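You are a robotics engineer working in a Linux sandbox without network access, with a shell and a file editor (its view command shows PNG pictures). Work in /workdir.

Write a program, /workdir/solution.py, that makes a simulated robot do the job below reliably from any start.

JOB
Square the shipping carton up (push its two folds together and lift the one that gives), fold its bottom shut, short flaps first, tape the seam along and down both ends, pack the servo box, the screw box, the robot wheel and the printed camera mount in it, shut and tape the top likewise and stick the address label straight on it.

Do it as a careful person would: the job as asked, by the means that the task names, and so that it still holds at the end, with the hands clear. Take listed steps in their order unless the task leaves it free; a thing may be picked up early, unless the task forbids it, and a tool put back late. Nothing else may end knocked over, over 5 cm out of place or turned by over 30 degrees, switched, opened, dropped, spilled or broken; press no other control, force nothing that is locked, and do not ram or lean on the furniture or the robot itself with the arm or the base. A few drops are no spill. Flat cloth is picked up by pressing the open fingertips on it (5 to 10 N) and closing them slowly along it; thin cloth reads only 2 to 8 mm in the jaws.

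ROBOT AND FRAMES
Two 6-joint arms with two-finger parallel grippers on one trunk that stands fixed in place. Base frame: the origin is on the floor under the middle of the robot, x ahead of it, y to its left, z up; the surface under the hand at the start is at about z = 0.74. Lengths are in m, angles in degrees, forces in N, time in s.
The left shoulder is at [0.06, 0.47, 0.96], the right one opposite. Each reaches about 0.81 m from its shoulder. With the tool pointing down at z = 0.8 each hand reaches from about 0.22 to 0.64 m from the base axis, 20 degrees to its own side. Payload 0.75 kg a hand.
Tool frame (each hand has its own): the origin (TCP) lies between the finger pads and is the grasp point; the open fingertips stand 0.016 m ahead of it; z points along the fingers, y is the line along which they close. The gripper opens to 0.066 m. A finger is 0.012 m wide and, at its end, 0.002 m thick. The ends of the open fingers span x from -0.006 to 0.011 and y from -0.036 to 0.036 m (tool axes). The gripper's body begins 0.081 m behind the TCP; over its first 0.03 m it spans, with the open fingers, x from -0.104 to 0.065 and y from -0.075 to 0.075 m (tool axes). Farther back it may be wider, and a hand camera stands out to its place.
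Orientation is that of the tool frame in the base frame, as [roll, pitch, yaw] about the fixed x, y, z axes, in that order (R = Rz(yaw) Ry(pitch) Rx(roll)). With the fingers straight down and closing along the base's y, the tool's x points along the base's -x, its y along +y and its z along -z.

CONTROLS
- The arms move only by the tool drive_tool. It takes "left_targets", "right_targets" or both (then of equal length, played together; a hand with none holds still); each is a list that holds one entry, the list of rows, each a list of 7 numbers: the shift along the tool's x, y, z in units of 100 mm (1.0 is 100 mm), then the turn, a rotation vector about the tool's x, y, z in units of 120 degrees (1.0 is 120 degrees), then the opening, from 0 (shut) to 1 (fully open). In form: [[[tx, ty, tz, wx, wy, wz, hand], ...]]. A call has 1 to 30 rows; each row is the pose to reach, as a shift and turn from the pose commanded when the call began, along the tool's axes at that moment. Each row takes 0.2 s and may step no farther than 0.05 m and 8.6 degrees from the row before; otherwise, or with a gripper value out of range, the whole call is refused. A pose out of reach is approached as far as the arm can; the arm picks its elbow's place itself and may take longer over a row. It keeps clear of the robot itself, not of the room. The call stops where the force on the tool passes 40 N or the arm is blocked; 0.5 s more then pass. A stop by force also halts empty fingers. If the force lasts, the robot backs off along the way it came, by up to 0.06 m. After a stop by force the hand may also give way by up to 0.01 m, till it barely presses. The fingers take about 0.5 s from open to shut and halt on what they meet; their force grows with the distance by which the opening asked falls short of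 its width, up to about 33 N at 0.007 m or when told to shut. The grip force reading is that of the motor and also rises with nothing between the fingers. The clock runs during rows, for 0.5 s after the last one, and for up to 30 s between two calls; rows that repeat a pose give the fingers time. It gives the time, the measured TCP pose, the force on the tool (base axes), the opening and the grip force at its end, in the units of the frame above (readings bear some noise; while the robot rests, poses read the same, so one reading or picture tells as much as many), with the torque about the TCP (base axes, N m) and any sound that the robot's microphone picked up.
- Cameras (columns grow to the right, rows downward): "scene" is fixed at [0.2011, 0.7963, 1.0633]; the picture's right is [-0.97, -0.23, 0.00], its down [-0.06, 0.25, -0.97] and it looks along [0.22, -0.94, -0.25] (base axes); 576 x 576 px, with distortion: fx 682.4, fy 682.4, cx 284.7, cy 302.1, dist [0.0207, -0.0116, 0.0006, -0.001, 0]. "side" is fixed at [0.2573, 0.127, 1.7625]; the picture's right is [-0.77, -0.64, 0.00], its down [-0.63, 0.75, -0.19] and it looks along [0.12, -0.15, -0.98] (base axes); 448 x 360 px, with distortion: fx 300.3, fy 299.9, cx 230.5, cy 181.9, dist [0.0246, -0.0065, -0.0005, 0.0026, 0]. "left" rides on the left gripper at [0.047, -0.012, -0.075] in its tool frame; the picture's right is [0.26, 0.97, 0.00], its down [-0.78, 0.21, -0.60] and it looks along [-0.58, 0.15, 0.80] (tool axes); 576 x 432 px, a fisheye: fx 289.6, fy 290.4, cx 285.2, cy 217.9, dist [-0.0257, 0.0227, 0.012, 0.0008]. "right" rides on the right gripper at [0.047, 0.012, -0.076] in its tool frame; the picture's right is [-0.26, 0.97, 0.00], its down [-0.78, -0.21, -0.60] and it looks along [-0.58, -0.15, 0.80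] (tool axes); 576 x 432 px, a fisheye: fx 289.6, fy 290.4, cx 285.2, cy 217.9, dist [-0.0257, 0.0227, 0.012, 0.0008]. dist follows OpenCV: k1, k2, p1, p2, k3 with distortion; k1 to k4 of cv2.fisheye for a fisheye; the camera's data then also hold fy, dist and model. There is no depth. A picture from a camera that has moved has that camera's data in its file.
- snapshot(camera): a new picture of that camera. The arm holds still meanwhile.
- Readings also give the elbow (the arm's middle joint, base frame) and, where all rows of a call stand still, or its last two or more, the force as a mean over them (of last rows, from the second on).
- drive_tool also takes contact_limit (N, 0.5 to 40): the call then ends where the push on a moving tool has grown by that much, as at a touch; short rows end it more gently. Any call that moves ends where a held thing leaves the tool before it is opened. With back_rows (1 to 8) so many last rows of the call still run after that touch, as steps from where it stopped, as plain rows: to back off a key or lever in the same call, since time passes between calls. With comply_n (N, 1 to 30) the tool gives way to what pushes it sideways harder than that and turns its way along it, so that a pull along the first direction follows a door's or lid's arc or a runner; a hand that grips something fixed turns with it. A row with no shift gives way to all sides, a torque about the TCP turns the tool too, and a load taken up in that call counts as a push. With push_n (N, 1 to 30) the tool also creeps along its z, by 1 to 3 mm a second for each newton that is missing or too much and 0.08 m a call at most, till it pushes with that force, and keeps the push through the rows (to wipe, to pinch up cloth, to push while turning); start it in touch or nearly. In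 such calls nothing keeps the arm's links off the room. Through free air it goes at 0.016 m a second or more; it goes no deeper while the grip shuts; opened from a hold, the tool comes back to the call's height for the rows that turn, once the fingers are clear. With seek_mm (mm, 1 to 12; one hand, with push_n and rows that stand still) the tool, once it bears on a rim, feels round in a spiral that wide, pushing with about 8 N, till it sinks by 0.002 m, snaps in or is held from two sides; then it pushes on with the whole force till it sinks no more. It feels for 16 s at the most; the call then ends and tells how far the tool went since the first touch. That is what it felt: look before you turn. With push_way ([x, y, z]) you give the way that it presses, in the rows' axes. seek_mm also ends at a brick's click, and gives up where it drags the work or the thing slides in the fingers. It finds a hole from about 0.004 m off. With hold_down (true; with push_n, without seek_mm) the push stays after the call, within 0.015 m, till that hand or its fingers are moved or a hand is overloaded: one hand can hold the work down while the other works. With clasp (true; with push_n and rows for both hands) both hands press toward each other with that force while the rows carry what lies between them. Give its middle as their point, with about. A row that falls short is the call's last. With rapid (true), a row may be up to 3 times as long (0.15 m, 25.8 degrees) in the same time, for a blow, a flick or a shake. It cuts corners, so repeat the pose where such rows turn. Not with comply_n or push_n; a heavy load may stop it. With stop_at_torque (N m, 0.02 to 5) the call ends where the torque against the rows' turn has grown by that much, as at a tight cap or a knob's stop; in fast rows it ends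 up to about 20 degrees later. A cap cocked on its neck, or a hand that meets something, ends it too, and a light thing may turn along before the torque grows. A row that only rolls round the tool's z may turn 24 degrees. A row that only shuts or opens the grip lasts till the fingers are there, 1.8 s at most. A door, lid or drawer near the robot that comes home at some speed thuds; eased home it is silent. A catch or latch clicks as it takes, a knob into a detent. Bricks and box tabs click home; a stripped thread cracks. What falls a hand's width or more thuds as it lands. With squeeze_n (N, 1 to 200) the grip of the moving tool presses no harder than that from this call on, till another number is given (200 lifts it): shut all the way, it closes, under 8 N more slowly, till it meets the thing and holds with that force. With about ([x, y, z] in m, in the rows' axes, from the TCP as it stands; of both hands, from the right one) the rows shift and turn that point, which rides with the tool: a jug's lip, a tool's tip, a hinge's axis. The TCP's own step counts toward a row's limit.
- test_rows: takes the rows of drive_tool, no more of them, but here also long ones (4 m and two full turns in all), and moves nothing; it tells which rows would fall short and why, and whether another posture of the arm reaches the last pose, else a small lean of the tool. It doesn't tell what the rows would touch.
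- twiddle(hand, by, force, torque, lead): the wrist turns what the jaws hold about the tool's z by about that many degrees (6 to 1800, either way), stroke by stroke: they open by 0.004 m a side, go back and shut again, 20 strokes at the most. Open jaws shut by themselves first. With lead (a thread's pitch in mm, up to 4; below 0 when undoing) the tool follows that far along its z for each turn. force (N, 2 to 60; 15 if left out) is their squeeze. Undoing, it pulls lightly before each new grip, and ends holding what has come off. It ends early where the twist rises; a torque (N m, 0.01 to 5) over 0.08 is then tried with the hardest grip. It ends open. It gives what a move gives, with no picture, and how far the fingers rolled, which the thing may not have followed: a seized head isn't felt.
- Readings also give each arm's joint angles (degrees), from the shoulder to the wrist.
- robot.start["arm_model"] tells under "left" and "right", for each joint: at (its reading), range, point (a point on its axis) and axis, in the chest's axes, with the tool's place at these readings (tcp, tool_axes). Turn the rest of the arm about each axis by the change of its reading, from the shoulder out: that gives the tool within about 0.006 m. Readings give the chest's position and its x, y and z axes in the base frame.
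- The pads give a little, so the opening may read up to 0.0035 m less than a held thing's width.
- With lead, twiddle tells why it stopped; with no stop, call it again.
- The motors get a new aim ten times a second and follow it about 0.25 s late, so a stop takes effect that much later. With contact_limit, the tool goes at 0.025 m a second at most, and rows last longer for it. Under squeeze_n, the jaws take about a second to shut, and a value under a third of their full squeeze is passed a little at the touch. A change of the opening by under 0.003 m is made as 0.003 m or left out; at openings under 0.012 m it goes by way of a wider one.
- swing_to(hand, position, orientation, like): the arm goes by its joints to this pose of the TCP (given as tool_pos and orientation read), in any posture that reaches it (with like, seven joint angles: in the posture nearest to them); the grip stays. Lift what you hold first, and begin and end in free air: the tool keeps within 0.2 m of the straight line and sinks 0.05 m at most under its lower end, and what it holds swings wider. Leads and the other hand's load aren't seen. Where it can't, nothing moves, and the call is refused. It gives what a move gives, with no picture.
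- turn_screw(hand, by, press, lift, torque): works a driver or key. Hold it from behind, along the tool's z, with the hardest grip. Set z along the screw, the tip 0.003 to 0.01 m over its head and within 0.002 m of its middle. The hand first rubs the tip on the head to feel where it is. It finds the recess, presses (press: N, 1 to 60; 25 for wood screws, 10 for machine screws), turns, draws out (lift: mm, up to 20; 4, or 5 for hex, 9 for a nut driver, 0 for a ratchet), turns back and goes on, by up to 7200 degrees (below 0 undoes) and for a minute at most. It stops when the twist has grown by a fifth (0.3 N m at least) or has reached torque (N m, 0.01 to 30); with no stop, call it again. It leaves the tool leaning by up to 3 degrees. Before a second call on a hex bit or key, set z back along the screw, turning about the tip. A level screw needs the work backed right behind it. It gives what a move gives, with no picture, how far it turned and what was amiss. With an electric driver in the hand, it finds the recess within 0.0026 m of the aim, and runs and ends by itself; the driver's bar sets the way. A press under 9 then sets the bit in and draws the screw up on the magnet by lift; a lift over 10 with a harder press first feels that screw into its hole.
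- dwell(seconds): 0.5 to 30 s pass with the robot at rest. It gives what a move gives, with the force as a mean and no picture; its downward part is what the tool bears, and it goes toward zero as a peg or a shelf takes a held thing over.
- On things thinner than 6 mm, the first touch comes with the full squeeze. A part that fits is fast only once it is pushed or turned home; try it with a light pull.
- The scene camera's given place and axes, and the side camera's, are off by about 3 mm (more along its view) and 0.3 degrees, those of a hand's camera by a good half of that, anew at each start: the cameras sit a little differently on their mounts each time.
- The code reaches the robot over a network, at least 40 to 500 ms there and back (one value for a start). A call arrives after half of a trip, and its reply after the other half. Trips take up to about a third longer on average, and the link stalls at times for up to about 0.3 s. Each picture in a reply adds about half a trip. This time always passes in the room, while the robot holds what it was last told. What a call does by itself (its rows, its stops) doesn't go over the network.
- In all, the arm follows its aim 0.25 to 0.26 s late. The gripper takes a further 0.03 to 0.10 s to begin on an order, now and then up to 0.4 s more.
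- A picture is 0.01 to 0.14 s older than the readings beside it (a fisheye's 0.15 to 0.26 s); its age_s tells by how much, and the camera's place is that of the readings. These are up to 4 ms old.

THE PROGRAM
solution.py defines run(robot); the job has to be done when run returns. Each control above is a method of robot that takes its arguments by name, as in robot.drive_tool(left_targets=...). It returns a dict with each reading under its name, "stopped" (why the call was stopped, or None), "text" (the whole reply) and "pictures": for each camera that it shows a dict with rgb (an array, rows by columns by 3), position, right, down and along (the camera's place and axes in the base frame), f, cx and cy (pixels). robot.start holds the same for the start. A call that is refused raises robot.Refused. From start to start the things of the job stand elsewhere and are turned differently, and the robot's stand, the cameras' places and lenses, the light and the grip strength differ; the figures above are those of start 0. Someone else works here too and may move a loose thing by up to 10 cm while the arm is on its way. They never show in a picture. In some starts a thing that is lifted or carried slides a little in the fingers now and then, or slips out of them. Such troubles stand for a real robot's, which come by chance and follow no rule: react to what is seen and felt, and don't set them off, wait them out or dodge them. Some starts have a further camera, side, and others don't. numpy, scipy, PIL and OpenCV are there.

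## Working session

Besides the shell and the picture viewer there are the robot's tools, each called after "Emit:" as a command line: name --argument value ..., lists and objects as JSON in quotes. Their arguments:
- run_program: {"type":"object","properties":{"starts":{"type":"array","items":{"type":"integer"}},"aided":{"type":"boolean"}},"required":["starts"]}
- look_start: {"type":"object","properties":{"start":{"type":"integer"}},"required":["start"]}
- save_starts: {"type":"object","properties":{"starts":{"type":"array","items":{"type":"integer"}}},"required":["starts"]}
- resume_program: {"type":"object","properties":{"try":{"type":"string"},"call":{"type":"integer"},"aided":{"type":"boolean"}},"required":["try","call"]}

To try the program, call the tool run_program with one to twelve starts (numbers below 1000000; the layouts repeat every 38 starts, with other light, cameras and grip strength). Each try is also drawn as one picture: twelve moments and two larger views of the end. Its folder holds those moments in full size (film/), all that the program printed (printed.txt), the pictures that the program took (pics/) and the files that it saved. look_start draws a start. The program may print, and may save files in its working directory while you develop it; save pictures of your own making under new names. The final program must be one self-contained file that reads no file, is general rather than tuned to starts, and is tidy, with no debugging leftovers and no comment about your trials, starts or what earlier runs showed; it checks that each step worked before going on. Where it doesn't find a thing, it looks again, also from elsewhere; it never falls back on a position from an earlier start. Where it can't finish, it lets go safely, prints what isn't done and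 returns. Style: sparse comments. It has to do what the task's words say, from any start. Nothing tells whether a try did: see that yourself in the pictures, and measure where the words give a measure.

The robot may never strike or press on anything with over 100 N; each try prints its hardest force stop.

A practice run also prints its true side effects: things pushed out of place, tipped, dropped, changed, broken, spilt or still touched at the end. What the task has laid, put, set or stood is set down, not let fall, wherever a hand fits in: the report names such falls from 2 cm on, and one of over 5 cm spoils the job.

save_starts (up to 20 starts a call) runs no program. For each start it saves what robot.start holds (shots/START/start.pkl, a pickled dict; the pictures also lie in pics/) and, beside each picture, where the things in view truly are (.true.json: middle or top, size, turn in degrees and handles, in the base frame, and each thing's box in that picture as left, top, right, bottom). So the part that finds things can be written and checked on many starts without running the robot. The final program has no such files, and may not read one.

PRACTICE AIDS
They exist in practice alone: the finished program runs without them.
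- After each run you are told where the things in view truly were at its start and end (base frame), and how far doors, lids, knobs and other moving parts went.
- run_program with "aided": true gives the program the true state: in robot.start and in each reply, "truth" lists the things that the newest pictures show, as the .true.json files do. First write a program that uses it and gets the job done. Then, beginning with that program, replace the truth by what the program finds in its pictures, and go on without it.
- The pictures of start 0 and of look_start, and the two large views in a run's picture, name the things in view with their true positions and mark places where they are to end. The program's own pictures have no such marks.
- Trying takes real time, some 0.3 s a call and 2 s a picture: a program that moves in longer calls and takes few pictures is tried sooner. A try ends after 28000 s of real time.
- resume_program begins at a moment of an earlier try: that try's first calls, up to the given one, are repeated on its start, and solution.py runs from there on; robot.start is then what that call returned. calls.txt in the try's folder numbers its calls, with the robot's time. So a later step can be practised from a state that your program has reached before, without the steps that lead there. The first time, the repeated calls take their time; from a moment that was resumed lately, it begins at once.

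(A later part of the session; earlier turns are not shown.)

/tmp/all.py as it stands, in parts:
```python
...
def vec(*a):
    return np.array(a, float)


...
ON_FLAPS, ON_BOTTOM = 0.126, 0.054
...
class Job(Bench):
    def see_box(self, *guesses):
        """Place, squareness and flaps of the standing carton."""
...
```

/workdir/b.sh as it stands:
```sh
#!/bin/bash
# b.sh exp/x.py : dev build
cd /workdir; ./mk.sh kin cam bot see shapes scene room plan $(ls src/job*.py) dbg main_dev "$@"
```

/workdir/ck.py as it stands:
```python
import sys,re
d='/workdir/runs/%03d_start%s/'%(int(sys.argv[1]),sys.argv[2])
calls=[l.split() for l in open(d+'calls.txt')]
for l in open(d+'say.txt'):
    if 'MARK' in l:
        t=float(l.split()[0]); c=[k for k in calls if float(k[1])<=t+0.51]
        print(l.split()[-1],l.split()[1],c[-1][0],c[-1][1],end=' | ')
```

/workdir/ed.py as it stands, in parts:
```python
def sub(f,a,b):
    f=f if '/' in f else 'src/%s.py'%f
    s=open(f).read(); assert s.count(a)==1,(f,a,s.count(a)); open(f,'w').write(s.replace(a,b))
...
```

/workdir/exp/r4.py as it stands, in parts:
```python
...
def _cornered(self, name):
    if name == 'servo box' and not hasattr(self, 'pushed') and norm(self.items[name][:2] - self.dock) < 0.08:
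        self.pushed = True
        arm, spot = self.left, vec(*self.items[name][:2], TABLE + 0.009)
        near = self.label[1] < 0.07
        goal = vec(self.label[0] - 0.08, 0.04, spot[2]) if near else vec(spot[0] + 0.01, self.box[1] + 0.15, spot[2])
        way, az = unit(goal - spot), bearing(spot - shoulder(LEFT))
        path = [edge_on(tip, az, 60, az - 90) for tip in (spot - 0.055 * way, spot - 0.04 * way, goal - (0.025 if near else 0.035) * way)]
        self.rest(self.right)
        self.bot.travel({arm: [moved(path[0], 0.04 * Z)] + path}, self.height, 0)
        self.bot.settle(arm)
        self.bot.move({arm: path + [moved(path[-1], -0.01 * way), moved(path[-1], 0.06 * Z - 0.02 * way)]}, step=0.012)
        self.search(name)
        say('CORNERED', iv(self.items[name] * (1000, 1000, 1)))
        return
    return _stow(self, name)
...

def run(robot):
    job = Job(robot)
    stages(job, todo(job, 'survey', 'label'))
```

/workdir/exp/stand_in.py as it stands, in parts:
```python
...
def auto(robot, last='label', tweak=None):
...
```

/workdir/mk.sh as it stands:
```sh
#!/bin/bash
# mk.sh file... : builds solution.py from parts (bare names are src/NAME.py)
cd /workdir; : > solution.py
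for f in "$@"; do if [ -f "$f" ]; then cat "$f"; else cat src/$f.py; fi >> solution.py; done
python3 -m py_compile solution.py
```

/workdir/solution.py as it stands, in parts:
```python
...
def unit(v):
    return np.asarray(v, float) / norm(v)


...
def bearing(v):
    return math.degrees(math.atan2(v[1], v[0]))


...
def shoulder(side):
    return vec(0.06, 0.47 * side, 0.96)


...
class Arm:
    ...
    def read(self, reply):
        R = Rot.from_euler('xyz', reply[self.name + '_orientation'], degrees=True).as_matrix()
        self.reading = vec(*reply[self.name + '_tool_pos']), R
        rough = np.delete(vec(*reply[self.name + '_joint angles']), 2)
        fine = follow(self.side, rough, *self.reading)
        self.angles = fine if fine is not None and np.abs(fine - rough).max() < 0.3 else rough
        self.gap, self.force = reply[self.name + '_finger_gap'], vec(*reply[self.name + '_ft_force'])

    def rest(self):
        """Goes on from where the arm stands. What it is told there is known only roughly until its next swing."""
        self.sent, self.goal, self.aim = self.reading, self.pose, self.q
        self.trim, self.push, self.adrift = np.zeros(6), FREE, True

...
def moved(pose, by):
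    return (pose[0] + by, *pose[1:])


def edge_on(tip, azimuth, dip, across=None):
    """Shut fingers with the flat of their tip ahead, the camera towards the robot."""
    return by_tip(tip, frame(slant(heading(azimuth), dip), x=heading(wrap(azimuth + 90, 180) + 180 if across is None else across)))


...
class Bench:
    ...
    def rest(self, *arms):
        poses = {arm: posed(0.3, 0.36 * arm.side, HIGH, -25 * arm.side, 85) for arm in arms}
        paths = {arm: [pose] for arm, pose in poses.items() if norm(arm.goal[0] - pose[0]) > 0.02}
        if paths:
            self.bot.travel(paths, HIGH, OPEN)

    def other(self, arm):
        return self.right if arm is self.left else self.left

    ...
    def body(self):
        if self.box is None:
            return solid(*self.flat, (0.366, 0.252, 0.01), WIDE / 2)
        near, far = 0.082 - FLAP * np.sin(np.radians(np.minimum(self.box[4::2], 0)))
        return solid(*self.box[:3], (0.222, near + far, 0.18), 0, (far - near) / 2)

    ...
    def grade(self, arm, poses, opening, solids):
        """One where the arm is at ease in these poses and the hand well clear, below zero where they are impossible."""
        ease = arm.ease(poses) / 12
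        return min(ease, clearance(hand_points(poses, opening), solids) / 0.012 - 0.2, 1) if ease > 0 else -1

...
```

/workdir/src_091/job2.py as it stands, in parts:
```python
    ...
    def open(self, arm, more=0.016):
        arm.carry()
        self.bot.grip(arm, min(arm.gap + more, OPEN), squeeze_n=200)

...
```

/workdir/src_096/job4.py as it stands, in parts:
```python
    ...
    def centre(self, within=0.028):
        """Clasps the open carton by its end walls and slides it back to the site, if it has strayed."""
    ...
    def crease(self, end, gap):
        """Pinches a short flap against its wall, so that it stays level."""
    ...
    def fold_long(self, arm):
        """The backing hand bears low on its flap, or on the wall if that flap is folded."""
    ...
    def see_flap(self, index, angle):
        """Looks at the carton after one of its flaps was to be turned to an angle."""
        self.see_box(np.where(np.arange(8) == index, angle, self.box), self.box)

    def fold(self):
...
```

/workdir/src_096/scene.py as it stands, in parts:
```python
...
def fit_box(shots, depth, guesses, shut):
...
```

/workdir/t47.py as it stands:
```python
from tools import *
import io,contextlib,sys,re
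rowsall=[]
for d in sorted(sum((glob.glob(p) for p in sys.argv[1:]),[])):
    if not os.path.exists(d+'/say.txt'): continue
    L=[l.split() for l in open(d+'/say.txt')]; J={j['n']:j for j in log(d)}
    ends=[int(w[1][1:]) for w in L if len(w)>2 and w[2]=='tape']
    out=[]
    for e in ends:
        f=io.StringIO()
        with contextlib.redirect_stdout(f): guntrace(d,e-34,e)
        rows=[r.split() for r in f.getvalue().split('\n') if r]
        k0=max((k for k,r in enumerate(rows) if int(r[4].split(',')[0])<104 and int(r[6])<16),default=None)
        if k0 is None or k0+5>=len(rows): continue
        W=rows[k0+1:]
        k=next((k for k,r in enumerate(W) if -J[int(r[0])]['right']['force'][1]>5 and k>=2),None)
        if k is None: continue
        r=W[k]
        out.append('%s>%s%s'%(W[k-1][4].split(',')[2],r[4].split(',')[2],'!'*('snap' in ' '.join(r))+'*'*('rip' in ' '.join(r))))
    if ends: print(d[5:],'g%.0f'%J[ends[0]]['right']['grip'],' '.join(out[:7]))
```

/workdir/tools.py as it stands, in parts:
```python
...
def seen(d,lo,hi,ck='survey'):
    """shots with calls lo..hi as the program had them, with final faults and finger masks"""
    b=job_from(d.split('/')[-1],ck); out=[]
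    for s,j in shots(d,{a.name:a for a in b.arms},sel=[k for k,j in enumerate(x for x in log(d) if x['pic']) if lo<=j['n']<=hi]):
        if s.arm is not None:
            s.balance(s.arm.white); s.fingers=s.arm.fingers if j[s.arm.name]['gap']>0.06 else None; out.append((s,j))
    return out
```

Emit:
run_program --starts '[192,194,170,199]' --aided true

```text
start 192: the program ran to its end; ended at 2075 s after 1315 calls; force stops 0; side effects: none; picture: runs/097_start192/film.png
truly, at the start (base frame, m): shipping carton middle [0.465, -0.222, 0.742], turned -112.0 degrees; servo box middle [0.324, 0.038, 0.754], turned -155.0 degrees; shipping carton inside top [0.424, -0.205, 0.818], turned -112.0 degrees; screw box middle [0.334, 0.222, 0.756], turned 131.0 degrees; robot wheel middle [0.425, 0.042, 0.751], turned 156.0 degrees; printed camera mount middle [0.423, 0.128, 0.757], turned 142.0 degrees; address label middle [0.527, 0.044, 0.815], turned -96.0 degrees; shipping carton back wall middle [0.409, -0.361, 0.751], turned to 178.0 degrees (shut 90.0, open 0.0); shipping carton back top flap middle [0.491, -0.394, 0.751], turned to 0.0 degrees (shut 90.0, open 0.0); shipping carton back bottom flap middle [0.327, -0.327, 0.751], turned to 0.0 degrees (shut 90.0, open 0.0); shipping carton front top flap middle [0.548, -0.255, 0.742], turned to 0.0 degrees (shut 90.0, open 0.0); shipping carton right bottom flap middle [0.319, -0.357, 0.744], turned to -0.0 degrees (shut 90.0, open 0.0); shipping carton left wall middle [0.476, -0.194, 0.748], turned to 2.0 degrees (shut 90.0, open 0.0); shipping carton left top flap middle [0.555, -0.225, 0.748], turned to 0.0 degrees (shut 90.0, open 0.0); shipping carton front bottom flap middle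 [0.383, -0.188, 0.742], turned to 0.0 degrees (shut 90.0, open 0.0); red tape gun middle [0.507, -0.539, 0.769], turned 19.0 degrees
truly, at the end (base frame, m): shipping carton middle [0.455, -0.141, 0.792], turned -99.0 degrees; servo box middle [0.341, -0.144, 0.76], turned -98.0 degrees; shipping carton inside top [0.379, -0.129, 0.748], turned -99.0 degrees; screw box middle [0.415, -0.155, 0.762], turned -96.0 degrees; robot wheel middle [0.42, -0.087, 0.758], turned -83.0 degrees; address label middle [0.346, -0.13, 0.846], turned 171.0 degrees; shipping carton right top flap middle [0.367, -0.2, 0.838], turned to 91.8 degrees (shut 90.0, open 0.0); shipping carton right wall middle [0.363, -0.238, 0.792], turned to 87.5 degrees (shut 90.0, open 0.0); shipping carton back top flap middle [0.34, -0.13, 0.843], turned to 90.3 degrees (shut 90.0, open 0.0); shipping carton front top flap middle [0.417, -0.135, 0.843], turned to 90.3 degrees (shut 90.0, open 0.0); shipping carton back wall middle [0.302, -0.124, 0.792], turned to 92.5 degrees (shut 90.0, open 0.0); shipping carton left top flap middle [0.39, -0.065, 0.838], turned to 91.3 degrees (shut 90.0, open 0.0); shipping carton back bottom flap middle [0.34, -0.13, 0.742], turned to 90.0 degrees (shut 90.0, open 0.0); shipping carton front bottom flap middle [0.417, -0.135, 0.742], turned to 90.0 degrees (shut 90.0, open 0.0); red tape gun middle [0.513, -0.535, 0.769], turned 19.0 degrees; shipping carton left wall middle [0.394, -0.027, 0.792], turned to 87.5 degrees (shut 90.0, open 0.0)
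truly, parts that move: shipping carton back wall turns from 90 (shut) to 0 (open) degrees: 178 at the start, 45 to 178 on the way, 92.5 at the end; shipping carton back top flap turns from 90 (shut) to 0 (open) degrees: 0 at the start, -49.8 to 90.4 on the way, 90.3 at the end; shipping carton back bottom flap turns from 90 (shut) to 0 (open) degrees: 0 at the start, -9.9 to 90.4 on the way, 90 at the end; shipping carton front top flap turns from 90 (shut) to 0 (open) degrees: 0 at the start, -53.3 to 90.4 on the way, 90.3 at the end; shipping carton right bottom flap turns from 90 (shut) to 0 (open) degrees: -0 at the start, -0.2 to 160.5 on the way, 89.7 at the end; shipping carton left wall turns from 90 (shut) to 0 (open) degrees: 2 at the start, 2 to 135 on the way, 87.5 at the end; shipping carton left top flap turns from 90 (shut) to 0 (open) degrees: 0 at the start, 0 to 151.8 on the way, 91.3 at the end; shipping carton front bottom flap turns from 90 (shut) to 0 (open) degrees: 0 at the start, 0 to 90.5 on the way, 90 at the end

start 194: the program ran to its end; ended at 2025 s after 1257 calls; force stops 0; side effects: none; picture: runs/097_start194/film.png
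truly, at the start (base frame, m): shipping carton middle [0.43, 0.004, 0.742], turned -92.0 degrees; servo box middle [0.339, 0.165, 0.754], turned 2.0 degrees; shipping carton inside top [0.385, 0.005, 0.818], turned -92.0 degrees; screw box middle [0.375, 0.351, 0.756], turned 37.0 degrees; robot wheel middle [0.436, 0.258, 0.751], turned -33.0 degrees; printed camera mount middle [0.287, 0.364, 0.757], turned -155.0 degrees; address label middle [0.565, 0.264, 0.815], turned -121.0 degrees; label feeder middle [0.587, 0.25, 0.777], turned -121.0 degrees; shipping carton left bottom flap middle [0.346, 0.036, 0.748], turned to 0.0 degrees (shut 90.0, open 0.0); shipping carton front bottom flap middle [0.341, 0.006, 0.742], turned to 0.0 degrees (shut 90.0, open 0.0); shipping carton back bottom flap middle [0.337, -0.143, 0.751], turned to 0.0 degrees (shut 90.0, open 0.0); shipping carton left wall middle [0.431, 0.034, 0.748], turned to 2.0 degrees (shut 90.0, open 0.0); shipping carton back wall middle [0.425, -0.146, 0.751], turned to 178.0 degrees (shut 90.0, open 0.0); shipping carton left top flap middle [0.516, 0.031, 0.748], turned to 0.0 degrees (shut 90.0, open 0.0); shipping carton front top flap middle [0.519, 0.001, 0.742], turned to 0.0 degrees (shut 90.0, open 0.0); shipping carton back top flap middle [0.514, -0.149, 0.751], turned to 0.0 degrees (shut 90.0, open 0.0)
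truly, at the end (base frame, m): shipping carton middle [0.427, -0.146, 0.792], turned -98.0 degrees; servo box middle [0.315, -0.15, 0.76], turned 84.0 degrees; shipping carton inside top [0.351, -0.135, 0.748], turned -98.0 degrees; screw box middle [0.391, -0.147, 0.761], turned 79.0 degrees; robot wheel middle [0.396, -0.089, 0.758], turned -101.0 degrees; address label middle [0.32, -0.132, 0.845], turned 173.0 degrees; shipping carton right top flap middle [0.341, -0.205, 0.839], turned to 90.0 degrees (shut 90.0, open 0.0); shipping carton right wall middle [0.336, -0.243, 0.792], turned to 88.7 degrees (shut 90.0, open 0.0); shipping carton back top flap middle [0.312, -0.133, 0.843], turned to 90.3 degrees (shut 90.0, open 0.0); shipping carton front top flap middle [0.389, -0.141, 0.843], turned to 90.2 degrees (shut 90.0, open 0.0); red tape gun middle [0.442, -0.375, 0.769], turned 15.0 degrees; shipping carton back wall middle [0.274, -0.128, 0.792], turned to 91.3 degrees (shut 90.0, open 0.0); shipping carton left top flap middle [0.36, -0.069, 0.837], turned to 93.9 degrees (shut 90.0, open 0.0); shipping carton back bottom flap middle [0.312, -0.133, 0.742], turned to 90.0 degrees (shut 90.0, open 0.0); shipping carton front bottom flap middle [0.389, -0.141, 0.742], turned to 90.0 degrees (shut 90.0, open 0.0); label feeder middle [0.587, 0.25, 0.777], turned -121.0 degrees
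truly, parts that move: shipping carton left bottom flap turns from 90 (shut) to 0 (open) degrees: 0 at the start, 0 to 151 on the way, 89.7 at the end; shipping carton front bottom flap turns from 90 (shut) to 0 (open) degrees: 0 at the start, 0 to 90.3 on the way, 90 at the end; shipping carton back bottom flap turns from 90 (shut) to 0 (open) degrees: 0 at the start, -6.5 to 90.3 on the way, 90 at the end; shipping carton left wall turns from 90 (shut) to 0 (open) degrees: 2 at the start, 2 to 135 on the way, 88.7 at the end; shipping carton back wall turns from 90 (shut) to 0 (open) degrees: 178 at the start, 45 to 178 on the way, 91.3 at the end; shipping carton left top flap turns from 90 (shut) to 0 (open) degrees: 0 at the start, 0 to 156.1 on the way, 93.9 at the end; shipping carton front top flap turns from 90 (shut) to 0 (open) degrees: 0 at the start, -76.5 to 90.3 on the way, 90.2 at the end; shipping carton back top flap turns from 90 (shut) to 0 (open) degrees: 0 at the start, -58.8 to 90.3 on the way, 90.3 at the end

start 170: the program ran to its end; ended at 1834 s after 1222 calls; force stops 0; side effects: none; picture: runs/097_start170/film.png
truly, at the start (base frame, m): servo box middle [0.29, -0.017, 0.754], turned -115.0 degrees; shipping carton inside top [0.4, -0.185, 0.818], turned -106.0 degrees; screw box middle [0.319, 0.239, 0.756], turned -59.0 degrees; robot wheel middle [0.446, 0.188, 0.751], turned 167.0 degrees; printed camera mount middle [0.279, 0.163, 0.757], turned -17.0 degrees; address label middle [0.445, 0.043, 0.815], turned -94.0 degrees; shipping carton left bottom flap middle [0.369, -0.145, 0.748], turned to 0.0 degrees (shut 90.0, open 0.0); shipping carton front bottom flap middle [0.357, -0.173, 0.742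], turned to 0.0 degrees (shut 90.0, open 0.0); shipping carton left wall middle [0.451, -0.168, 0.748], turned to 2.0 degrees (shut 90.0, open 0.0); shipping carton back bottom flap middle [0.317, -0.317, 0.751], turned to 0.0 degrees (shut 90.0, open 0.0); label feeder middle [0.471, 0.041, 0.777], turned -94.0 degrees; shipping carton right bottom flap middle [0.312, -0.347, 0.744], turned to -0.0 degrees (shut 90.0, open 0.0); shipping carton back wall middle [0.402, -0.341, 0.751], turned to 178.0 degrees (shut 90.0, open 0.0); shipping carton left top flap middle [0.532, -0.191, 0.748], turned to 0.0 degrees (shut 90.0, open 0.0); shipping carton front top flap middle [0.528, -0.221, 0.742], turned to 0.0 degrees (shut 90.0, open 0.0); shipping carton right wall middle [0.394, -0.37, 0.744], turned to 2.0 degrees (shut 90.0, open 0.0)
truly, at the end (base frame, m): shipping carton middle [0.424, -0.16, 0.792], turned -95.0 degrees; servo box middle [0.314, -0.166, 0.76], turned -93.0 degrees; shipping carton inside top [0.348, -0.152, 0.748], turned -95.0 degrees; screw box middle [0.383, -0.169, 0.762], turned -94.0 degrees; robot wheel middle [0.382, -0.112, 0.758], turned -95.0 degrees; printed camera mount middle [0.312, -0.114, 0.765], turned -3.0 degrees; address label middle [0.318, -0.153, 0.845], turned 175.0 degrees; shipping carton right top flap middle [0.341, -0.221, 0.839], turned to 89.9 degrees (shut 90.0, open 0.0); shipping carton right wall middle [0.337, -0.259, 0.792], turned to 89.6 degrees (shut 90.0, open 0.0); shipping carton back top flap middle [0.309, -0.15, 0.843], turned to 90.2 degrees (shut 90.0, open 0.0); shipping carton front top flap middle [0.386, -0.156, 0.843], turned to 90.3 degrees (shut 90.0, open 0.0); shipping carton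 back wall middle [0.271, -0.146, 0.792], turned to 90.4 degrees (shut 90.0, open 0.0); shipping carton left top flap middle [0.354, -0.085, 0.839], turned to 89.9 degrees (shut 90.0, open 0.0); shipping carton back bottom flap middle [0.309, -0.15, 0.742], turned to 90.0 degrees (shut 90.0, open 0.0); red tape gun middle [0.367, -0.6, 0.769], turned 19.0 degrees; shipping carton front bottom flap middle [0.386, -0.156, 0.742], turned to 90.0 degrees (shut 90.0, open 0.0)
truly, parts that move: shipping carton left bottom flap turns from 90 (shut) to 0 (open) degrees: 0 at the start, 0 to 150.9 on the way, 89.7 at the end; shipping carton front bottom flap turns from 90 (shut) to 0 (open) degrees: 0 at the start, 0 to 90.3 on the way, 90 at the end; shipping carton left wall turns from 90 (shut) to 0 (open) degrees: 2 at the start, 2 to 135 on the way, 89.6 at the end; shipping carton back bottom flap turns from 90 (shut) to 0 (open) degrees: 0 at the start, -10.5 to 90.3 on the way, 90 at the end; shipping carton right bottom flap turns from 90 (shut) to 0 (open) degrees: -0 at the start, -0 to 152.5 on the way, 89.7 at the end; shipping carton back wall turns from 90 (shut) to 0 (open) degrees: 178 at the start, 45 to 178 on the way, 90.4 at the end; shipping carton left top flap turns from 90 (shut) to 0 (open) degrees: 0 at the start, 0 to 143.7 on the way, 89.9 at the end; shipping carton front top flap turns from 90 (shut) to 0 (open) degrees: 0 at the start, -78.2 to 90.3 on the way, 90.3 at the end

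start 199: the program ran to its end; ended at 1671 s after 1126 calls; force stops 0; side effects: none; picture: runs/097_start199/film.png
truly, at the start (base frame, m): shipping carton middle [0.409, -0.137, 0.742], turned -111.0 degrees; servo box middle [0.329, 0.258, 0.754], turned -133.0 degrees; shipping carton inside top [0.367, -0.121, 0.818], turned -111.0 degrees; screw box middle [0.312, 0.117, 0.756], turned 95.0 degrees; robot wheel middle [0.438, 0.05, 0.751], turned -105.0 degrees; printed camera mount middle [0.449, 0.181, 0.757], turned -19.0 degrees; address label middle [0.561, 0.134, 0.815], turned -106.0 degrees; label feeder middle [0.586, 0.127, 0.777], turned -106.0 degrees; shipping carton left bottom flap middle [0.341, -0.078, 0.748], turned to 0.0 degrees (shut 90.0, open 0.0); shipping carton front bottom flap middle [0.326, -0.105, 0.742], turned to 0.0 degrees (shut 90.0, open 0.0); shipping carton left wall middle [0.42, -0.109, 0.748], turned to 2.0 degrees (shut 90.0, open 0.0); shipping carton back bottom flap middle [0.272, -0.245, 0.751], turned to 0.0 degrees (shut 90.0, open 0.0); shipping carton right bottom flap middle [0.264, -0.274, 0.744], turned to -0.0 degrees (shut 90.0, open 0.0); shipping carton back wall middle [0.354, -0.277, 0.751], turned to 178.0 degrees (shut 90.0, open 0.0); shipping carton left top flap middle [0.499, -0.14, 0.748], turned to 0.0 degrees (shut 90.0, open 0.0); shipping carton right wall middle [0.343, -0.305, 0.744], turned to 2.0 degrees (shut 90.0, open 0.0)
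truly, at the end (base frame, m): shipping carton middle [0.434, -0.138, 0.792], turned -89.0 degrees; servo box middle [0.323, -0.164, 0.761], turned -90.0 degrees; shipping carton inside top [0.357, -0.14, 0.748], turned -89.0 degrees; screw box middle [0.395, -0.156, 0.762], turned -88.0 degrees; robot wheel middle [0.389, -0.087, 0.758], turned -44.0 degrees; printed camera mount middle [0.32, -0.103, 0.765], turned 179.0 degrees; address label middle [0.325, -0.142, 0.845], turned -179.0 degrees; shipping carton right top flap middle [0.358, -0.208, 0.839], turned to 90.0 degrees (shut 90.0, open 0.0); shipping carton right wall middle [0.358, -0.246, 0.792], turned to 90.4 degrees (shut 90.0, open 0.0); shipping carton back top flap middle [0.318, -0.139, 0.843], turned to 90.2 degrees (shut 90.0, open 0.0); shipping carton front top flap middle [0.396, -0.139, 0.843], turned to 90.3 degrees (shut 90.0, open 0.0); shipping carton back wall middle [0.28, -0.139, 0.792], turned to 89.6 degrees (shut 90.0, open 0.0); red tape gun middle [0.426, -0.509, 0.769], turned 11.0 degrees; shipping carton left top flap middle [0.356, -0.07, 0.839], turned to 90.0 degrees (shut 90.0, open 0.0); shipping carton back bottom flap middle [0.318, -0.139, 0.742], turned to 90.0 degrees (shut 90.0, open 0.0); shipping carton front bottom flap middle [0.396, -0.139, 0.742], turned to 90.0 degrees (shut 90.0, open 0.0)
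truly, parts that move: shipping carton left bottom flap turns from 90 (shut) to 0 (open) degrees: 0 at the start, 0 to 153.4 on the way, 89.7 at the end; shipping carton front bottom flap turns from 90 (shut) to 0 (open) degrees: 0 at the start, 0 to 90.5 on the way, 90 at the end; shipping carton left wall turns from 90 (shut) to 0 (open) degrees: 2 at the start, 2 to 135 on the way, 90.4 at the end; shipping carton back bottom flap turns from 90 (shut) to 0 (open) degrees: 0 at the start, -8.4 to 90.4 on the way, 90 at the end; shipping carton right bottom flap turns from 90 (shut) to 0 (open) degrees: -0 at the start, -0.2 to 155.3 on the way, 89.7 at the end; shipping carton back wall turns from 90 (shut) to 0 (open) degrees: 178 at the start, 45 to 178 on the way, 89.6 at the end; shipping carton left top flap turns from 90 (shut) to 0 (open) degrees: 0 at the start, 0 to 145.5 on the way, 90 at the end; shipping carton right wall turns from 90 (shut) to 0 (open) degrees: 2 at the start, 2 to 135 on the way, 90.4 at the end
```

```bash
cd /workdir; ./mk.sh kin cam bot see shapes scene room plan src/job*.py main; for d in runs/097_*; do echo "== $d"; awk '/CORNERED/{p=1} /MARK servo/{print; p=0} p && /CORNERED|unblock|nudge|shift|pick|lower/' $d/say.txt | cut -c1-110; grep -E "FAILED|MARK (packed|label)$" $d/say.txt | cut -c1-130; done; python3 t47.py 'runs/097*'
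```

```text
== runs/097_start170
1016 #669 MARK servo
823 #547 FAILED Failed('something slipped out of the left hand') line 2380, in _moved line 411, in move line 439, in play line 451
918 #609 FAILED Failed('the left hand cannot reach [0.22 0.04 0.8 ]') line 2125, in pack line 2531, in _cornered line 508, in trav
1279 #832 MARK packed
1822 #1214 MARK label
== runs/097_start192
1203 #761 MARK servo
916 #589 FAILED Failed('the left hand cannot reach [0.27 0.07 0.8 ]') line 2125, in pack line 2531, in _cornered line 508, in trav
1053 #673 FAILED Failed('something slipped out of the right hand') line 2380, in _moved line 411, in move line 439, in play line 4
1469 #917 MARK packed
2062 #1307 MARK label
== runs/097_start194
902 #567 MARK servo
799 #508 FAILED Failed('the left hand cannot reach [0.26 0.13 0.8 ]') line 2125, in pack line 2531, in _cornered line 508, in trav
1223 #751 MARK packed
1499 #917 FAILED Failed('the long flaps do not stay folded')
2012 #1249 MARK label
== runs/097_start199
893 #602 MARK servo
798 #544 FAILED Failed('the left hand cannot reach [0.25 0.11 0.8 ]') line 2125, in pack line 2531, in _cornered line 508, in trav
1142 #758 MARK packed
1659 #1118 MARK label
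097_start170 g33 -11>-15* -13>-25* -10>-11* -11>-23*
097_start192 g33 -16>-24* -12>-24* -10>-12*
097_start194 g21 -36>-33* -36>-35* -34>-34*
097_start199 g33 -10>-16* -10>-10* -4>-28* -6>-21*
```

```bash
cd /workdir && python3 - <<'EOF'
s=open('exp/r4.py').read()
a=s.index("        way, az =")
b=s.index("        self.bot.travel")
s=s[:a]+'''        way = unit(goal - spot)
        plans = [(arm, [edge_on(tip, az, dip, az - 90 * arm.side) for tip in (spot - 0.058 * way, spot - 0.04 * way, goal - (0.025 if near else 0.035) * way)])
                 for arm in self.arms for az in [bearing(spot - shoulder(arm.side))] for dip in (88, 75, 60, 48)]
        arm, path = max(plans, key=lambda p: self.grade(p[0], [moved(p[1][0], 0.04 * Z)] + p[1], 0, [self.body()]))
        say('PUSH', arm.name, self.grade(arm, [moved(path[0], 0.04 * Z)] + path, 0, [self.body()]))
        self.rest(self.other(arm))
'''+s[b:]
s=s[:s.index('def run')]+'''def run(robot):
    auto(robot, 'folded2')
'''
open('exp/r4.py','w').write(s)
EOF
./b.sh exp/stand_in.py exp/r4.py && python3 -c "import ast;ast.parse(open('solution.py').read())"; python3 ck.py 97 192 | tr '|' '\n' | grep upright;  python3 ck.py 97 194 | tr '|' '\n' | grep upright; awk '/MARK packed/{p=1} /MARK folded2/{p=0} p' runs/097_start194/say.txt | grep -v " fit \|~" | cut -c1-120 | head -24
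```

```text
 upright #515 514 788.4 
 upright #451 450 695.2 
1223 #751 MARK packed
1254 #771 fold_short (290,-133,792 87) btf=-32 ftf=-43 lbf=90 lw=89 rbf=90 rtf=64
1284 #790 fold_short (290,-143,792 88) btf=-32 ftf=-43 lbf=90 ltf=64 lw=89 rbf=90 rtf=64
1305 #798 crease (289,-141,792 87) bbf=90 btf=-32 fbf=90 ftf=-43 lbf=90 ltf=87 lw=89 rtf=64
1320 #804 crease (289,-144,792 87) bbf=90 btf=-32 fbf=90 ftf=-43 ltf=87 rbf=90 rtf=90
1354 #826 bend_long (253,-164,792 94) btf=-31 fbf=90 ftf=21 ltf=87 lw=89 rbf=90 rtf=90
1358 #829 fold_long (253,-164,792 94) btf=-31 ftf=21 lbf=90 ltf=87 lw=89 rbf=90 rtf=90
1386 #845 bend_long (208,-153,792 88) btf=-32 fbf=90 ftf=21 lbf=90 ltf=87 lw=89 rtf=90
1390 #848 fold_long (208,-153,792 88) btf=-32 ftf=21 lbf=90 ltf=87 lw=89 rbf=90 rtf=90
1441 #879 bend_long (230,-127,792 83) btf=-31 fbf=90 ftf=21 lbf=90 ltf=87 lw=89 rtf=90
1444 #882 fold_long (230,-127,792 83) btf=-31 ftf=21 lbf=90 ltf=87 lw=89 rbf=90 rtf=90
1495 #914 bend_long (260,-142,792 82) bbf=90 btf=52 fbf=90 ftf=21 ltf=87 lw=89 rtf=90
1499 #917 fold_long (260,-142,792 82) btf=52 ftf=21 lbf=90 ltf=87 lw=89 rbf=90 rtf=90
1499 #917 FAILED Failed('the long flaps do not stay folded')
1499 #917 MARK failed_folded2
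1537 #935 crease (272,-144,792 83) bbf=90 btf=52 fbf=90 ftf=21 lbf=90 ltf=89 lw=89 rtf=90
1563 #946 crease (280,-143,792 83) bbf=90 btf=52 fbf=90 ftf=21 lbf=90 ltf=91 lw=89 rtf=90
1589 #957 crease (285,-144,792 83) bbf=90 btf=52 fbf=90 ftf=21 lbf=90 ltf=94 lw=89 rtf=90
1623 #976 bend_long (282,-143,792 82) bbf=90 btf=52 fbf=90 ftf=52 ltf=94 lw=89 rtf=90
1626 #979 fold_long (282,-143,792 82) btf=52 ftf=52 lbf=90 ltf=94 lw=89 rbf=90 rtf=90
```

```bash
cd /workdir && sed -n 55,113p src/job4.py; sed -n 134,175p src/job4.py; grep " fit " runs/097_start194/say.txt | awk '$1>1300 && $1<1400' | cut -c1-150
```

```text
        self.bot.wait(3)
        self.withdraw({arm: folding[-2:], other: backing[-2::-2]})
        self.see_flap(6 + arm.side, 66)

    def crease(self, end, gap):
        """Pinches a short flap against its wall, so that it stays level."""
        def at(opening, height=-0.024):
            tip = top + end * u * (0.108 - min(opening, 0.03) / 2) + height * Z + 0.0016 * (90 - dip) * w
            return (*by_tip(tip, pointing(self.box[2] + 90, dip)), opening)

        arm, (top, u, w) = self.right, self.rim()
        for dip in (90, 82, 74, 66):
            if arm.ease([at(OPEN, 0.1), at(OPEN)]) > 8:
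                break
        self.bot.travel({arm: [at(OPEN, 0.1), at(OPEN)]}, self.height, OPEN)
        self.bot.move({arm: [at(OPEN, 0.035)]})
        self.bot.settle(arm, within=0.003, tries=1)
        self.bot.move({arm: [(*at(OPEN), -3 * Z)]}, step=0.015)
        self.bot.move({arm: [at(opening) for opening in (0.045, 0.045, 0.03, 0.03, 0.02, 0.02, gap, gap)]}, insist=4)
        self.bot.wait(3)
        self.bot.move({arm: [(*at(0.03), FREE), at(OPEN), at(OPEN), at(OPEN, 0.03), at(OPEN, 0.1)]}, step=0.03, insist=4)

    def at_long(self, arm, skew, inward, height, force=0.0):
        """The left hand at the near flap, the right hand at the far one, with the inner finger at a place from the hinge."""
        top, u, w = self.rim()
        way, azimuth = w * arm.side, bearing(u * arm.side) + skew * arm.side
        finger = top - (0.08 - inward) * way + (height + 0.004) * Z + np.interp(inward, (0.005, 0.025), (0.026, 0.004)) * u * arm.side
        pose = by_tip(finger - 0.033 * heading(azimuth + 90), pointing(azimuth, 50 - 5 * arm.side))
        return (*pose, OPEN, force * unit(height * way - inward * Z))

    def bend_long(self, arm, starts, arc, leave, backing):
        """One hand turns a long flap along an arc (angle, radius, torque) while the other keeps the carton from following."""
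        def path(hand, spots):
            spots = [(starts[hand], 0.11), (starts[hand], 0.05), *spots]
            return max(([self.at_long(hand, skew, *spot) for spot in spots] for skew in (0, 8, 16, 24, 32, 40)),
                       key=lambda poses: min(hand.ease(poses), 8))

        other = self.other(arm)
        turning = path(arm, [(r * sin(a), r * cos(a), torque / r) for a, r, torque in arc] + leave)
        backing = path(other, backing)
        self.bot.travel({arm: turning, other: backing}, self.height, OPEN)
        self.bot.move({arm: turning[1:2], other: backing[1:2]}, step=0.03)
        self.bot.settle(arm, other, within=0.003)
        self.follow({other: backing[2:]}, 0.015)
        self.follow({arm: turning[2:-len(leave)]}, 0.015)
        self.bot.wait(6)
        self.withdraw({arm: turning[-len(leave):], other: backing[-2::-1]})

    def fold_long(self, arm):
        """The backing hand bears low on its flap, or on the wall if that flap is folded."""
        arc = ((-25, 0.054, 0), (-10, 0.052, 0.1), (5, 0.052, 0.15), (18, 0.052, 0.22), (30, 0.05, 0.33), (42, 0.048, 0.42), (55, 0.045, 0.44),
               (68, 0.042, 0.38), (82, 0.04, 0.4), (92, 0.04, 0.5))
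        self.centre()
        flaps = dict(zip(self.arms, self.box[4::2]))
        self.bend_long(arm, {hand: min(-0.02, -0.015 + 0.075 * sin(flap)) for hand, flap in flaps.items()},
                       [point for point in arc if point[0] > min(flaps[arm], 0) - 5], [(0.04, 0.03), (0.025, 0.06), (0, 0.11)],
                       [(-0.018, 0), (-0.015, -0.018), (-0.004, -0.018)] if flaps[self.other(arm)] > 30 else [(-0.01, 0.042), (0.003, 0.028)])
        self.see_flap(5 - arm.side, 53)

    def fold(self):
        """Folds the upper end shut, short flaps first."""
        for gap, enough in ((0.012, 88), (0.012, 88), (0.009, 87), (0.009, 85), (0.009, 80)):
            if min(self.box[5::2]) > enough:
                break
            for arm in self.arms:
                if self.box[6 + arm.side] < 55:
                    self.fold_short(arm)
            if min(self.box[5::2]) > 55:
                self.rest(self.left)
                for end, flap in zip((1, -1), self.box[5::2]):
                    if flap <= enough:
                        self.crease(end, gap)
                self.see_box(self.flaps(self.box[4], 89, self.box[6], 89), self.box)
        else:
            raise Failed('the short flaps do not stay down')
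        for arm in [self.left] * 3 + [self.right] * 3:
            if self.box[5 - arm.side] < 38:
                self.fold_long(arm)
        if min(self.box[4::2]) < 38:
            raise Failed('the long flaps do not stay folded')
1324 #807 fit 367,-141,-92,90,-43,92,-34,93 share 0.83 (289,-144,792 87) btf=-32 ftf=-43 lbf=90 ltf=87 lw=89 rbf=90 rtf=90
1358 #829 fit 327,-152,-87,93,88,88,-34,93 share 0.79 (253,-164,792 94) btf=-31 ftf=21 lbf=90 ltf=87 lw=89 rbf=90 rtf=90
1390 #848 fit 283,-150,-93,92,23,87,-34,93 share 0.79 (208,-153,792 88) btf=-32 ftf=21 lbf=90 ltf=87 lw=89 rbf=90 rtf=90
```

```bash
cd /workdir && cat > e98.py <<'EOF'
from ed import *
sub('src/job4.py','''        self.see_box(np.where(np.arange(8) == index, angle, self.box), self.box)
''','''        self.see_box(*(np.where(np.arange(8) == index, guess, self.box) for guess in (angle, 0.4 * angle, self.box[index])))
''')
sub('src/job4.py','''        for arm in [self.left] * 3 + [self.right] * 3:
            if self.box[5 - arm.side] < 38:
                self.fold_long(arm)
''','''        for arm, again in itertools.product(self.arms, range(3)):
            if self.box[5 - arm.side] < 38:
                if again:  # a short flap that stands proud jams the long one
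                    self.centre()
                    self.rest(self.left)
                    for end in (1, -1):
                        self.crease(end, 0.009)
                    self.see_box(self.box)
                self.fold_long(arm)
''')
EOF
python3 e98.py; grep -n "def fit_box" -A12 src/scene.py; python3 -c "
from tools import *
d='runs/097_start194'
S=[s for s,j in seen(d,827,829,'packed')]
old=vec(0.367,-0.141,-92,90,-43,92,-34,93)
for gs in ((53,-43),(53,21.2,-43)):
    f=fit_box(S,ON_BOTTOM,[np.where(np.arange(8)==4,g,old) for g in gs],False); print(len(S),gs,f.x.round(2),f.share)
"; ./b.sh exp/stand_in.py exp/r4.py
```

```text
62:def fit_box(shots, depth, guesses, shut):
63-    model, sigma = functools.partial(standing, depth), np.r_[PLACE, 5, [20] * 4]
64-    if shut:
65-        fit = best_fit(shots, lambda *x: model(*x, *[90] * 4), [guess[:4] for guess in guesses], sigma[:4])
66-        fit.x = np.r_[fit.x, [90] * 4]
67-        return fit
68-    fit = best_fit(shots, model, guesses, sigma)
69-    other = swung(shots, model, fit.x)
70-    wrong = np.abs(other - fit.x) > 25
71-    if wrong[4::2].any() or wrong.any() and max(fit.x[4::2]) < 30:
72-        return Fit(shots, lambda x: [model(*x)], np.where(wrong, other, fit.x), sigma, (9, 6, 4, 3))
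73-    return fit
74-
2 (53, -43) [  0.33  -0.15 -86.69  92.3   46.57  86.81 -34.99  93.36] 0.7927927927927928
2 (53, 21.2, -43) [  0.33  -0.15 -86.4   92.48  22.34  88.84 -33.67  93.12] 0.8354978354978355
```

Emit:
resume_program --try "097_start192" --call 514 --aided true

```text
start 192: the program ran to its end; ended at 2015 s after 707 calls; force stops 2, the hardest at 40 N; side effects: none; picture: runs/098_start192/film.png
truly, at the start (base frame, m): shipping carton middle [0.465, -0.222, 0.742], turned -112.0 degrees; servo box middle [0.324, 0.038, 0.754], turned -155.0 degrees; shipping carton inside top [0.424, -0.205, 0.818], turned -112.0 degrees; screw box middle [0.334, 0.222, 0.756], turned 131.0 degrees; robot wheel middle [0.425, 0.042, 0.751], turned 156.0 degrees; printed camera mount middle [0.423, 0.128, 0.757], turned 142.0 degrees; address label middle [0.527, 0.044, 0.815], turned -96.0 degrees; shipping carton back wall middle [0.409, -0.361, 0.751], turned to 178.0 degrees (shut 90.0, open 0.0); shipping carton back top flap middle [0.491, -0.394, 0.751], turned to 0.0 degrees (shut 90.0, open 0.0); shipping carton back bottom flap middle [0.327, -0.327, 0.751], turned to 0.0 degrees (shut 90.0, open 0.0); shipping carton front top flap middle [0.548, -0.255, 0.742], turned to 0.0 degrees (shut 90.0, open 0.0); shipping carton right bottom flap middle [0.319, -0.357, 0.744], turned to -0.0 degrees (shut 90.0, open 0.0); shipping carton left wall middle [0.476, -0.194, 0.748], turned to 2.0 degrees (shut 90.0, open 0.0); shipping carton left top flap middle [0.555, -0.225, 0.748], turned to 0.0 degrees (shut 90.0, open 0.0); shipping carton front bottom flap middle [0.383, -0.188, 0.742], turned to 0.0 degrees (shut 90.0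, open 0.0); red tape gun middle [0.507, -0.539, 0.769], turned 19.0 degrees
truly, at the end (base frame, m): shipping carton middle [0.222, 0.063, 0.792], turned 97.0 degrees; servo box middle [0.34, 0.153, 0.77], turned 107.0 degrees; shipping carton inside top [0.298, 0.073, 0.748], turned 97.0 degrees; screw box middle [0.305, 0.079, 0.759], turned 97.0 degrees; robot wheel middle [0.353, 0.007, 0.758], turned 133.0 degrees; printed camera mount middle [0.349, 0.079, 0.761], turned -173.0 degrees; address label middle [0.527, 0.044, 0.815], turned -96.0 degrees; shipping carton front top flap middle [0.22, 0.063, 0.881], turned to -3.3 degrees (shut 90.0, open 0.0); shipping carton back top flap middle [0.38, 0.089, 0.881], turned to -9.4 degrees (shut 90.0, open 0.0); shipping carton left top flap middle [0.306, 0.007, 0.837], turned to 92.9 degrees (shut 90.0, open 0.0); shipping carton right top flap middle [0.29, 0.145, 0.849], turned to 75.0 degrees (shut 90.0, open 0.0); shipping carton left wall middle [0.312, -0.031, 0.792], turned to 87.9 degrees (shut 90.0, open 0.0); shipping carton back wall middle [0.374, 0.088, 0.792], turned to 92.1 degrees (shut 90.0, open 0.0); shipping carton left bottom flap middle [0.306, 0.007, 0.745], turned to 89.7 degrees (shut 90.0, open 0.0); shipping carton right wall middle [0.284, 0.181, 0.792], turned to 87.9 degrees (shut 90.0, open 0.0); shipping carton front bottom flap middle [0.26, 0.068, 0.742], turned to 90.0 degrees (shut 90.0, open 0.0)
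truly, parts that move: shipping carton back wall turns from 90 (shut) to 0 (open) degrees: 178 at the start, 45 to 178 on the way, 92.1 at the end; shipping carton back top flap turns from 90 (shut) to 0 (open) degrees: 0 at the start, -60.2 to 8.7 on the way, -9.4 at the end; shipping carton back bottom flap turns from 90 (shut) to 0 (open) degrees: 0 at the start, -9.9 to 90.4 on the way, 90 at the end; shipping carton front top flap turns from 90 (shut) to 0 (open) degrees: 0 at the start, -56.2 to 32 on the way, -3.3 at the end; shipping carton right bottom flap turns from 90 (shut) to 0 (open) degrees: -0 at the start, -0.2 to 160.5 on the way, 89.7 at the end; shipping carton left wall turns from 90 (shut) to 0 (open) degrees: 2 at the start, 2 to 135 on the way, 87.9 at the end; shipping carton left top flap turns from 90 (shut) to 0 (open) degrees: 0 at the start, 0 to 156.3 on the way, 92.9 at the end; shipping carton front bottom flap turns from 90 (shut) to 0 (open) degrees: 0 at the start, 0 to 90.5 on the way, 90 at the end
FAILED Failed('the carton is not to be seen')
```

```bash
cd /workdir; cp sol_096.py solution.py; grep -v "~" runs/098_start192/say.txt | sed -E 's/ (lbf|rbf|fbf|bbf)=(89|90|91)//g' | grep -v " fit " | cut -c1-150 | head -70
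```

```text
788 #0 RESUME 097_start192 upright 0.0008
814 #531 bend_long (308,-154,792 99) btf=-27 lw=88
841 #547 bend_long (338,-138,792 94) btf=-27 ftf=-28 lw=88
865 #564 spread (300,-142,792 90) btf=-27 ftf=-28 lbf=94 lw=88
895 #580 pick l servo True (0, 90) 489,199,0 495,198,795
906 #586 shift l servo True (0, 90) 325,56,60 329,58,754
911 #589 PUSH left 1
934 #598 search
934 #598 CORNERED 352,1,25
934 #598 spread (300,-142,792 90) btf=-27 ftf=-28 lbf=94 lw=88
963 #614 unblock 375,-200,-82 352,1,25 (300,-202,792 90) btf=-27 ftf=-28 lw=88
984 #628 pick r servo True (0, 90) 352,4,27 358,8,797
986 #629 STOP stopped in row 5 (right hand): the held thing left the tool; the commanded pose is now the
986 #629 FAILED Failed('something slipped out of the right hand') line 2386, in _moved line 411, in move line 439, in play line 451, in went
986 #629 MARK failed_servo
1034 #662 spread (300,-202,792 90) btf=-27 ftf=-28 lbf=94 lw=88
1059 #671 search
1059 #671 pick r servo False (0, 90) 328,79,130 325,74,763
1059 #671 spread (300,-202,792 90) btf=-27 ftf=-28 lbf=94 lw=88
1085 #685 pick l servo True (180, 90) 322,65,130 324,70,805
1096 #691 shift l servo True (180, 90) 325,-5,240 328,-6,763
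1123 #708 pick r servo True (180, 90) 335,-10,241 337,-13,801
1136 #716 lower servo box True 0,0,-1 374,-199,-90,92,-29,-1,-23,2 (301,-202,795 90) btf=-27 lbf=94 lw=88
1170 #735 bend_long (291,-204,792 89) btf=-34 ftf=-30 lw=88
1173 #738 spread (291,-204,792 89) btf=-34 ftf=-30 lbf=94 lw=88
1183 #741 MARK servo
1183 #741 spread (291,-204,792 89) btf=-34 ftf=-30 lw=88
1204 #754 pick l screw True (180, 90) 331,220,131 335,220,797
1217 #760 shift l screw True (180, 90) 325,-9,270 330,-5,756
1244 #778 pick r screw True (180, 90) 327,-6,270 329,-4,794
1258 #786 lower screw box True 1,2,0 366,-203,-91,92,-30,-1,-24,3 (290,-204,792 89) ftf=-31 lbf=94 lw=88
1267 #791 spread (290,-204,792 89) btf=-34 ftf=-32 lbf=94 lw=88
1276 #794 MARK screw
1276 #794 spread (290,-204,792 89) btf=-34 ftf=-32 lw=88
1306 #809 pick l robot True (60, 90) 322,140,45 330,141,792
1315 #815 shift l robot True (60, 90) 325,-8,30 331,-4,751
1340 #829 pick r robot True (90, 90) 329,-6,30 330,-5,792
1351 #837 lower robot wheel True -1,1,0 365,-202,-91,92,-34,0,-24,3 (290,-204,792 89) ftf=-32 lbf=94 lw=88
1358 #842 spread (285,-204,792 87) btf=-34 ftf=-32 lw=88
1365 #845 MARK wheel
1365 #845 spread (285,-204,792 87) btf=-34 ftf=-32 lw=88
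1386 #858 pick l camer True (90, 114) 418,128,324 422,129,801
1396 #864 shift l camer True (90, 114) 325,-9,0 330,-6,757
1423 #883 pick r camer True (90, 90) 327,-7,0 329,-7,801
1434 #891 lower camera mount True 0,2,2 360,-204,-92,92,-34,0,-22,3 (285,-204,792 87) btf=-34 lw=88
1441 #896 spread (287,-205,792 88) btf=-34 ftf=-32 lw=88
1448 #899 MARK packed
1500 #933 fold_short (301,-131,792 89) btf=-34 ftf=-32 lw=88 rtf=64
1531 #953 fold_short (301,-143,792 89) btf=-34 ftf=-32 ltf=64 lw=88 rtf=64
1544 #958 STOP stopped in row 8 (right hand): the held thing left the tool; the commanded pose is now the
1551 #961 crease (305,-141,792 88) btf=-34 ftf=-32 ltf=92 lw=88 rtf=64
1568 #970 crease (304,-140,792 87) btf=-34 ftf=-32 ltf=92 rtf=74
1592 #982 crease (304,-135,792 85) btf=-34 ftf=-32 ltf=92 rtf=76
1614 #992 crease (306,-127,792 83) btf=-34 ftf=-32 ltf=92 rtf=76
1636 #1002 crease (306,-119,792 81) btf=-34 ftf=-32 ltf=92 rtf=76
1659 #1012 crease (309,-111,792 79) btf=-34 ftf=-32 ltf=92 rtf=76
1662 #1015 FAILED Failed('the short flaps do not stay down')
1662 #1015 MARK failed_folded2
1700 #1034 crease (309,-106,792 77) btf=-34 ftf=-32 ltf=92 rtf=76
1723 #1045 crease (311,-101,792 75) btf=-34 ftf=-32 ltf=92 rtf=76
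1747 #1056 crease (311,-95,792 73) btf=-34 ftf=-32 ltf=92 rtf=76
1771 #1067 crease (313,-87,792 72) btf=-34 ftf=-32 ltf=92 rtf=76
1811 #1096 STOP stopped in row 1 (left hand): the force on the tool passed its limit at 40 N (the readings
1824 #1102 bend_long (323,-119,792 80) btf=-8 ftf=4 ltf=92 lw=88 rtf=76
1831 #1109 fold_long (323,-119,792 80) btf=-8 ftf=4 ltf=92 lw=88 rtf=76
1851 #1116 crease (323,-120,792 78) btf=-8 ftf=4 ltf=94 lw=88 rtf=76
1866 #1122 crease (326,-111,792 77) btf=-8 ftf=4 ltf=94 rtf=76
1903 #1148 STOP stopped in row 1 (left hand): the arm was blocked (hand on something outside); the command
1906 #1151 STOP stopped in row 1 (left hand): the force on the tool passed its limit at 40 N (the readings
1918 #1156 bend_long (276,-116,859 76) btf=-8 ltf=94 lw=88 rtf=76
```

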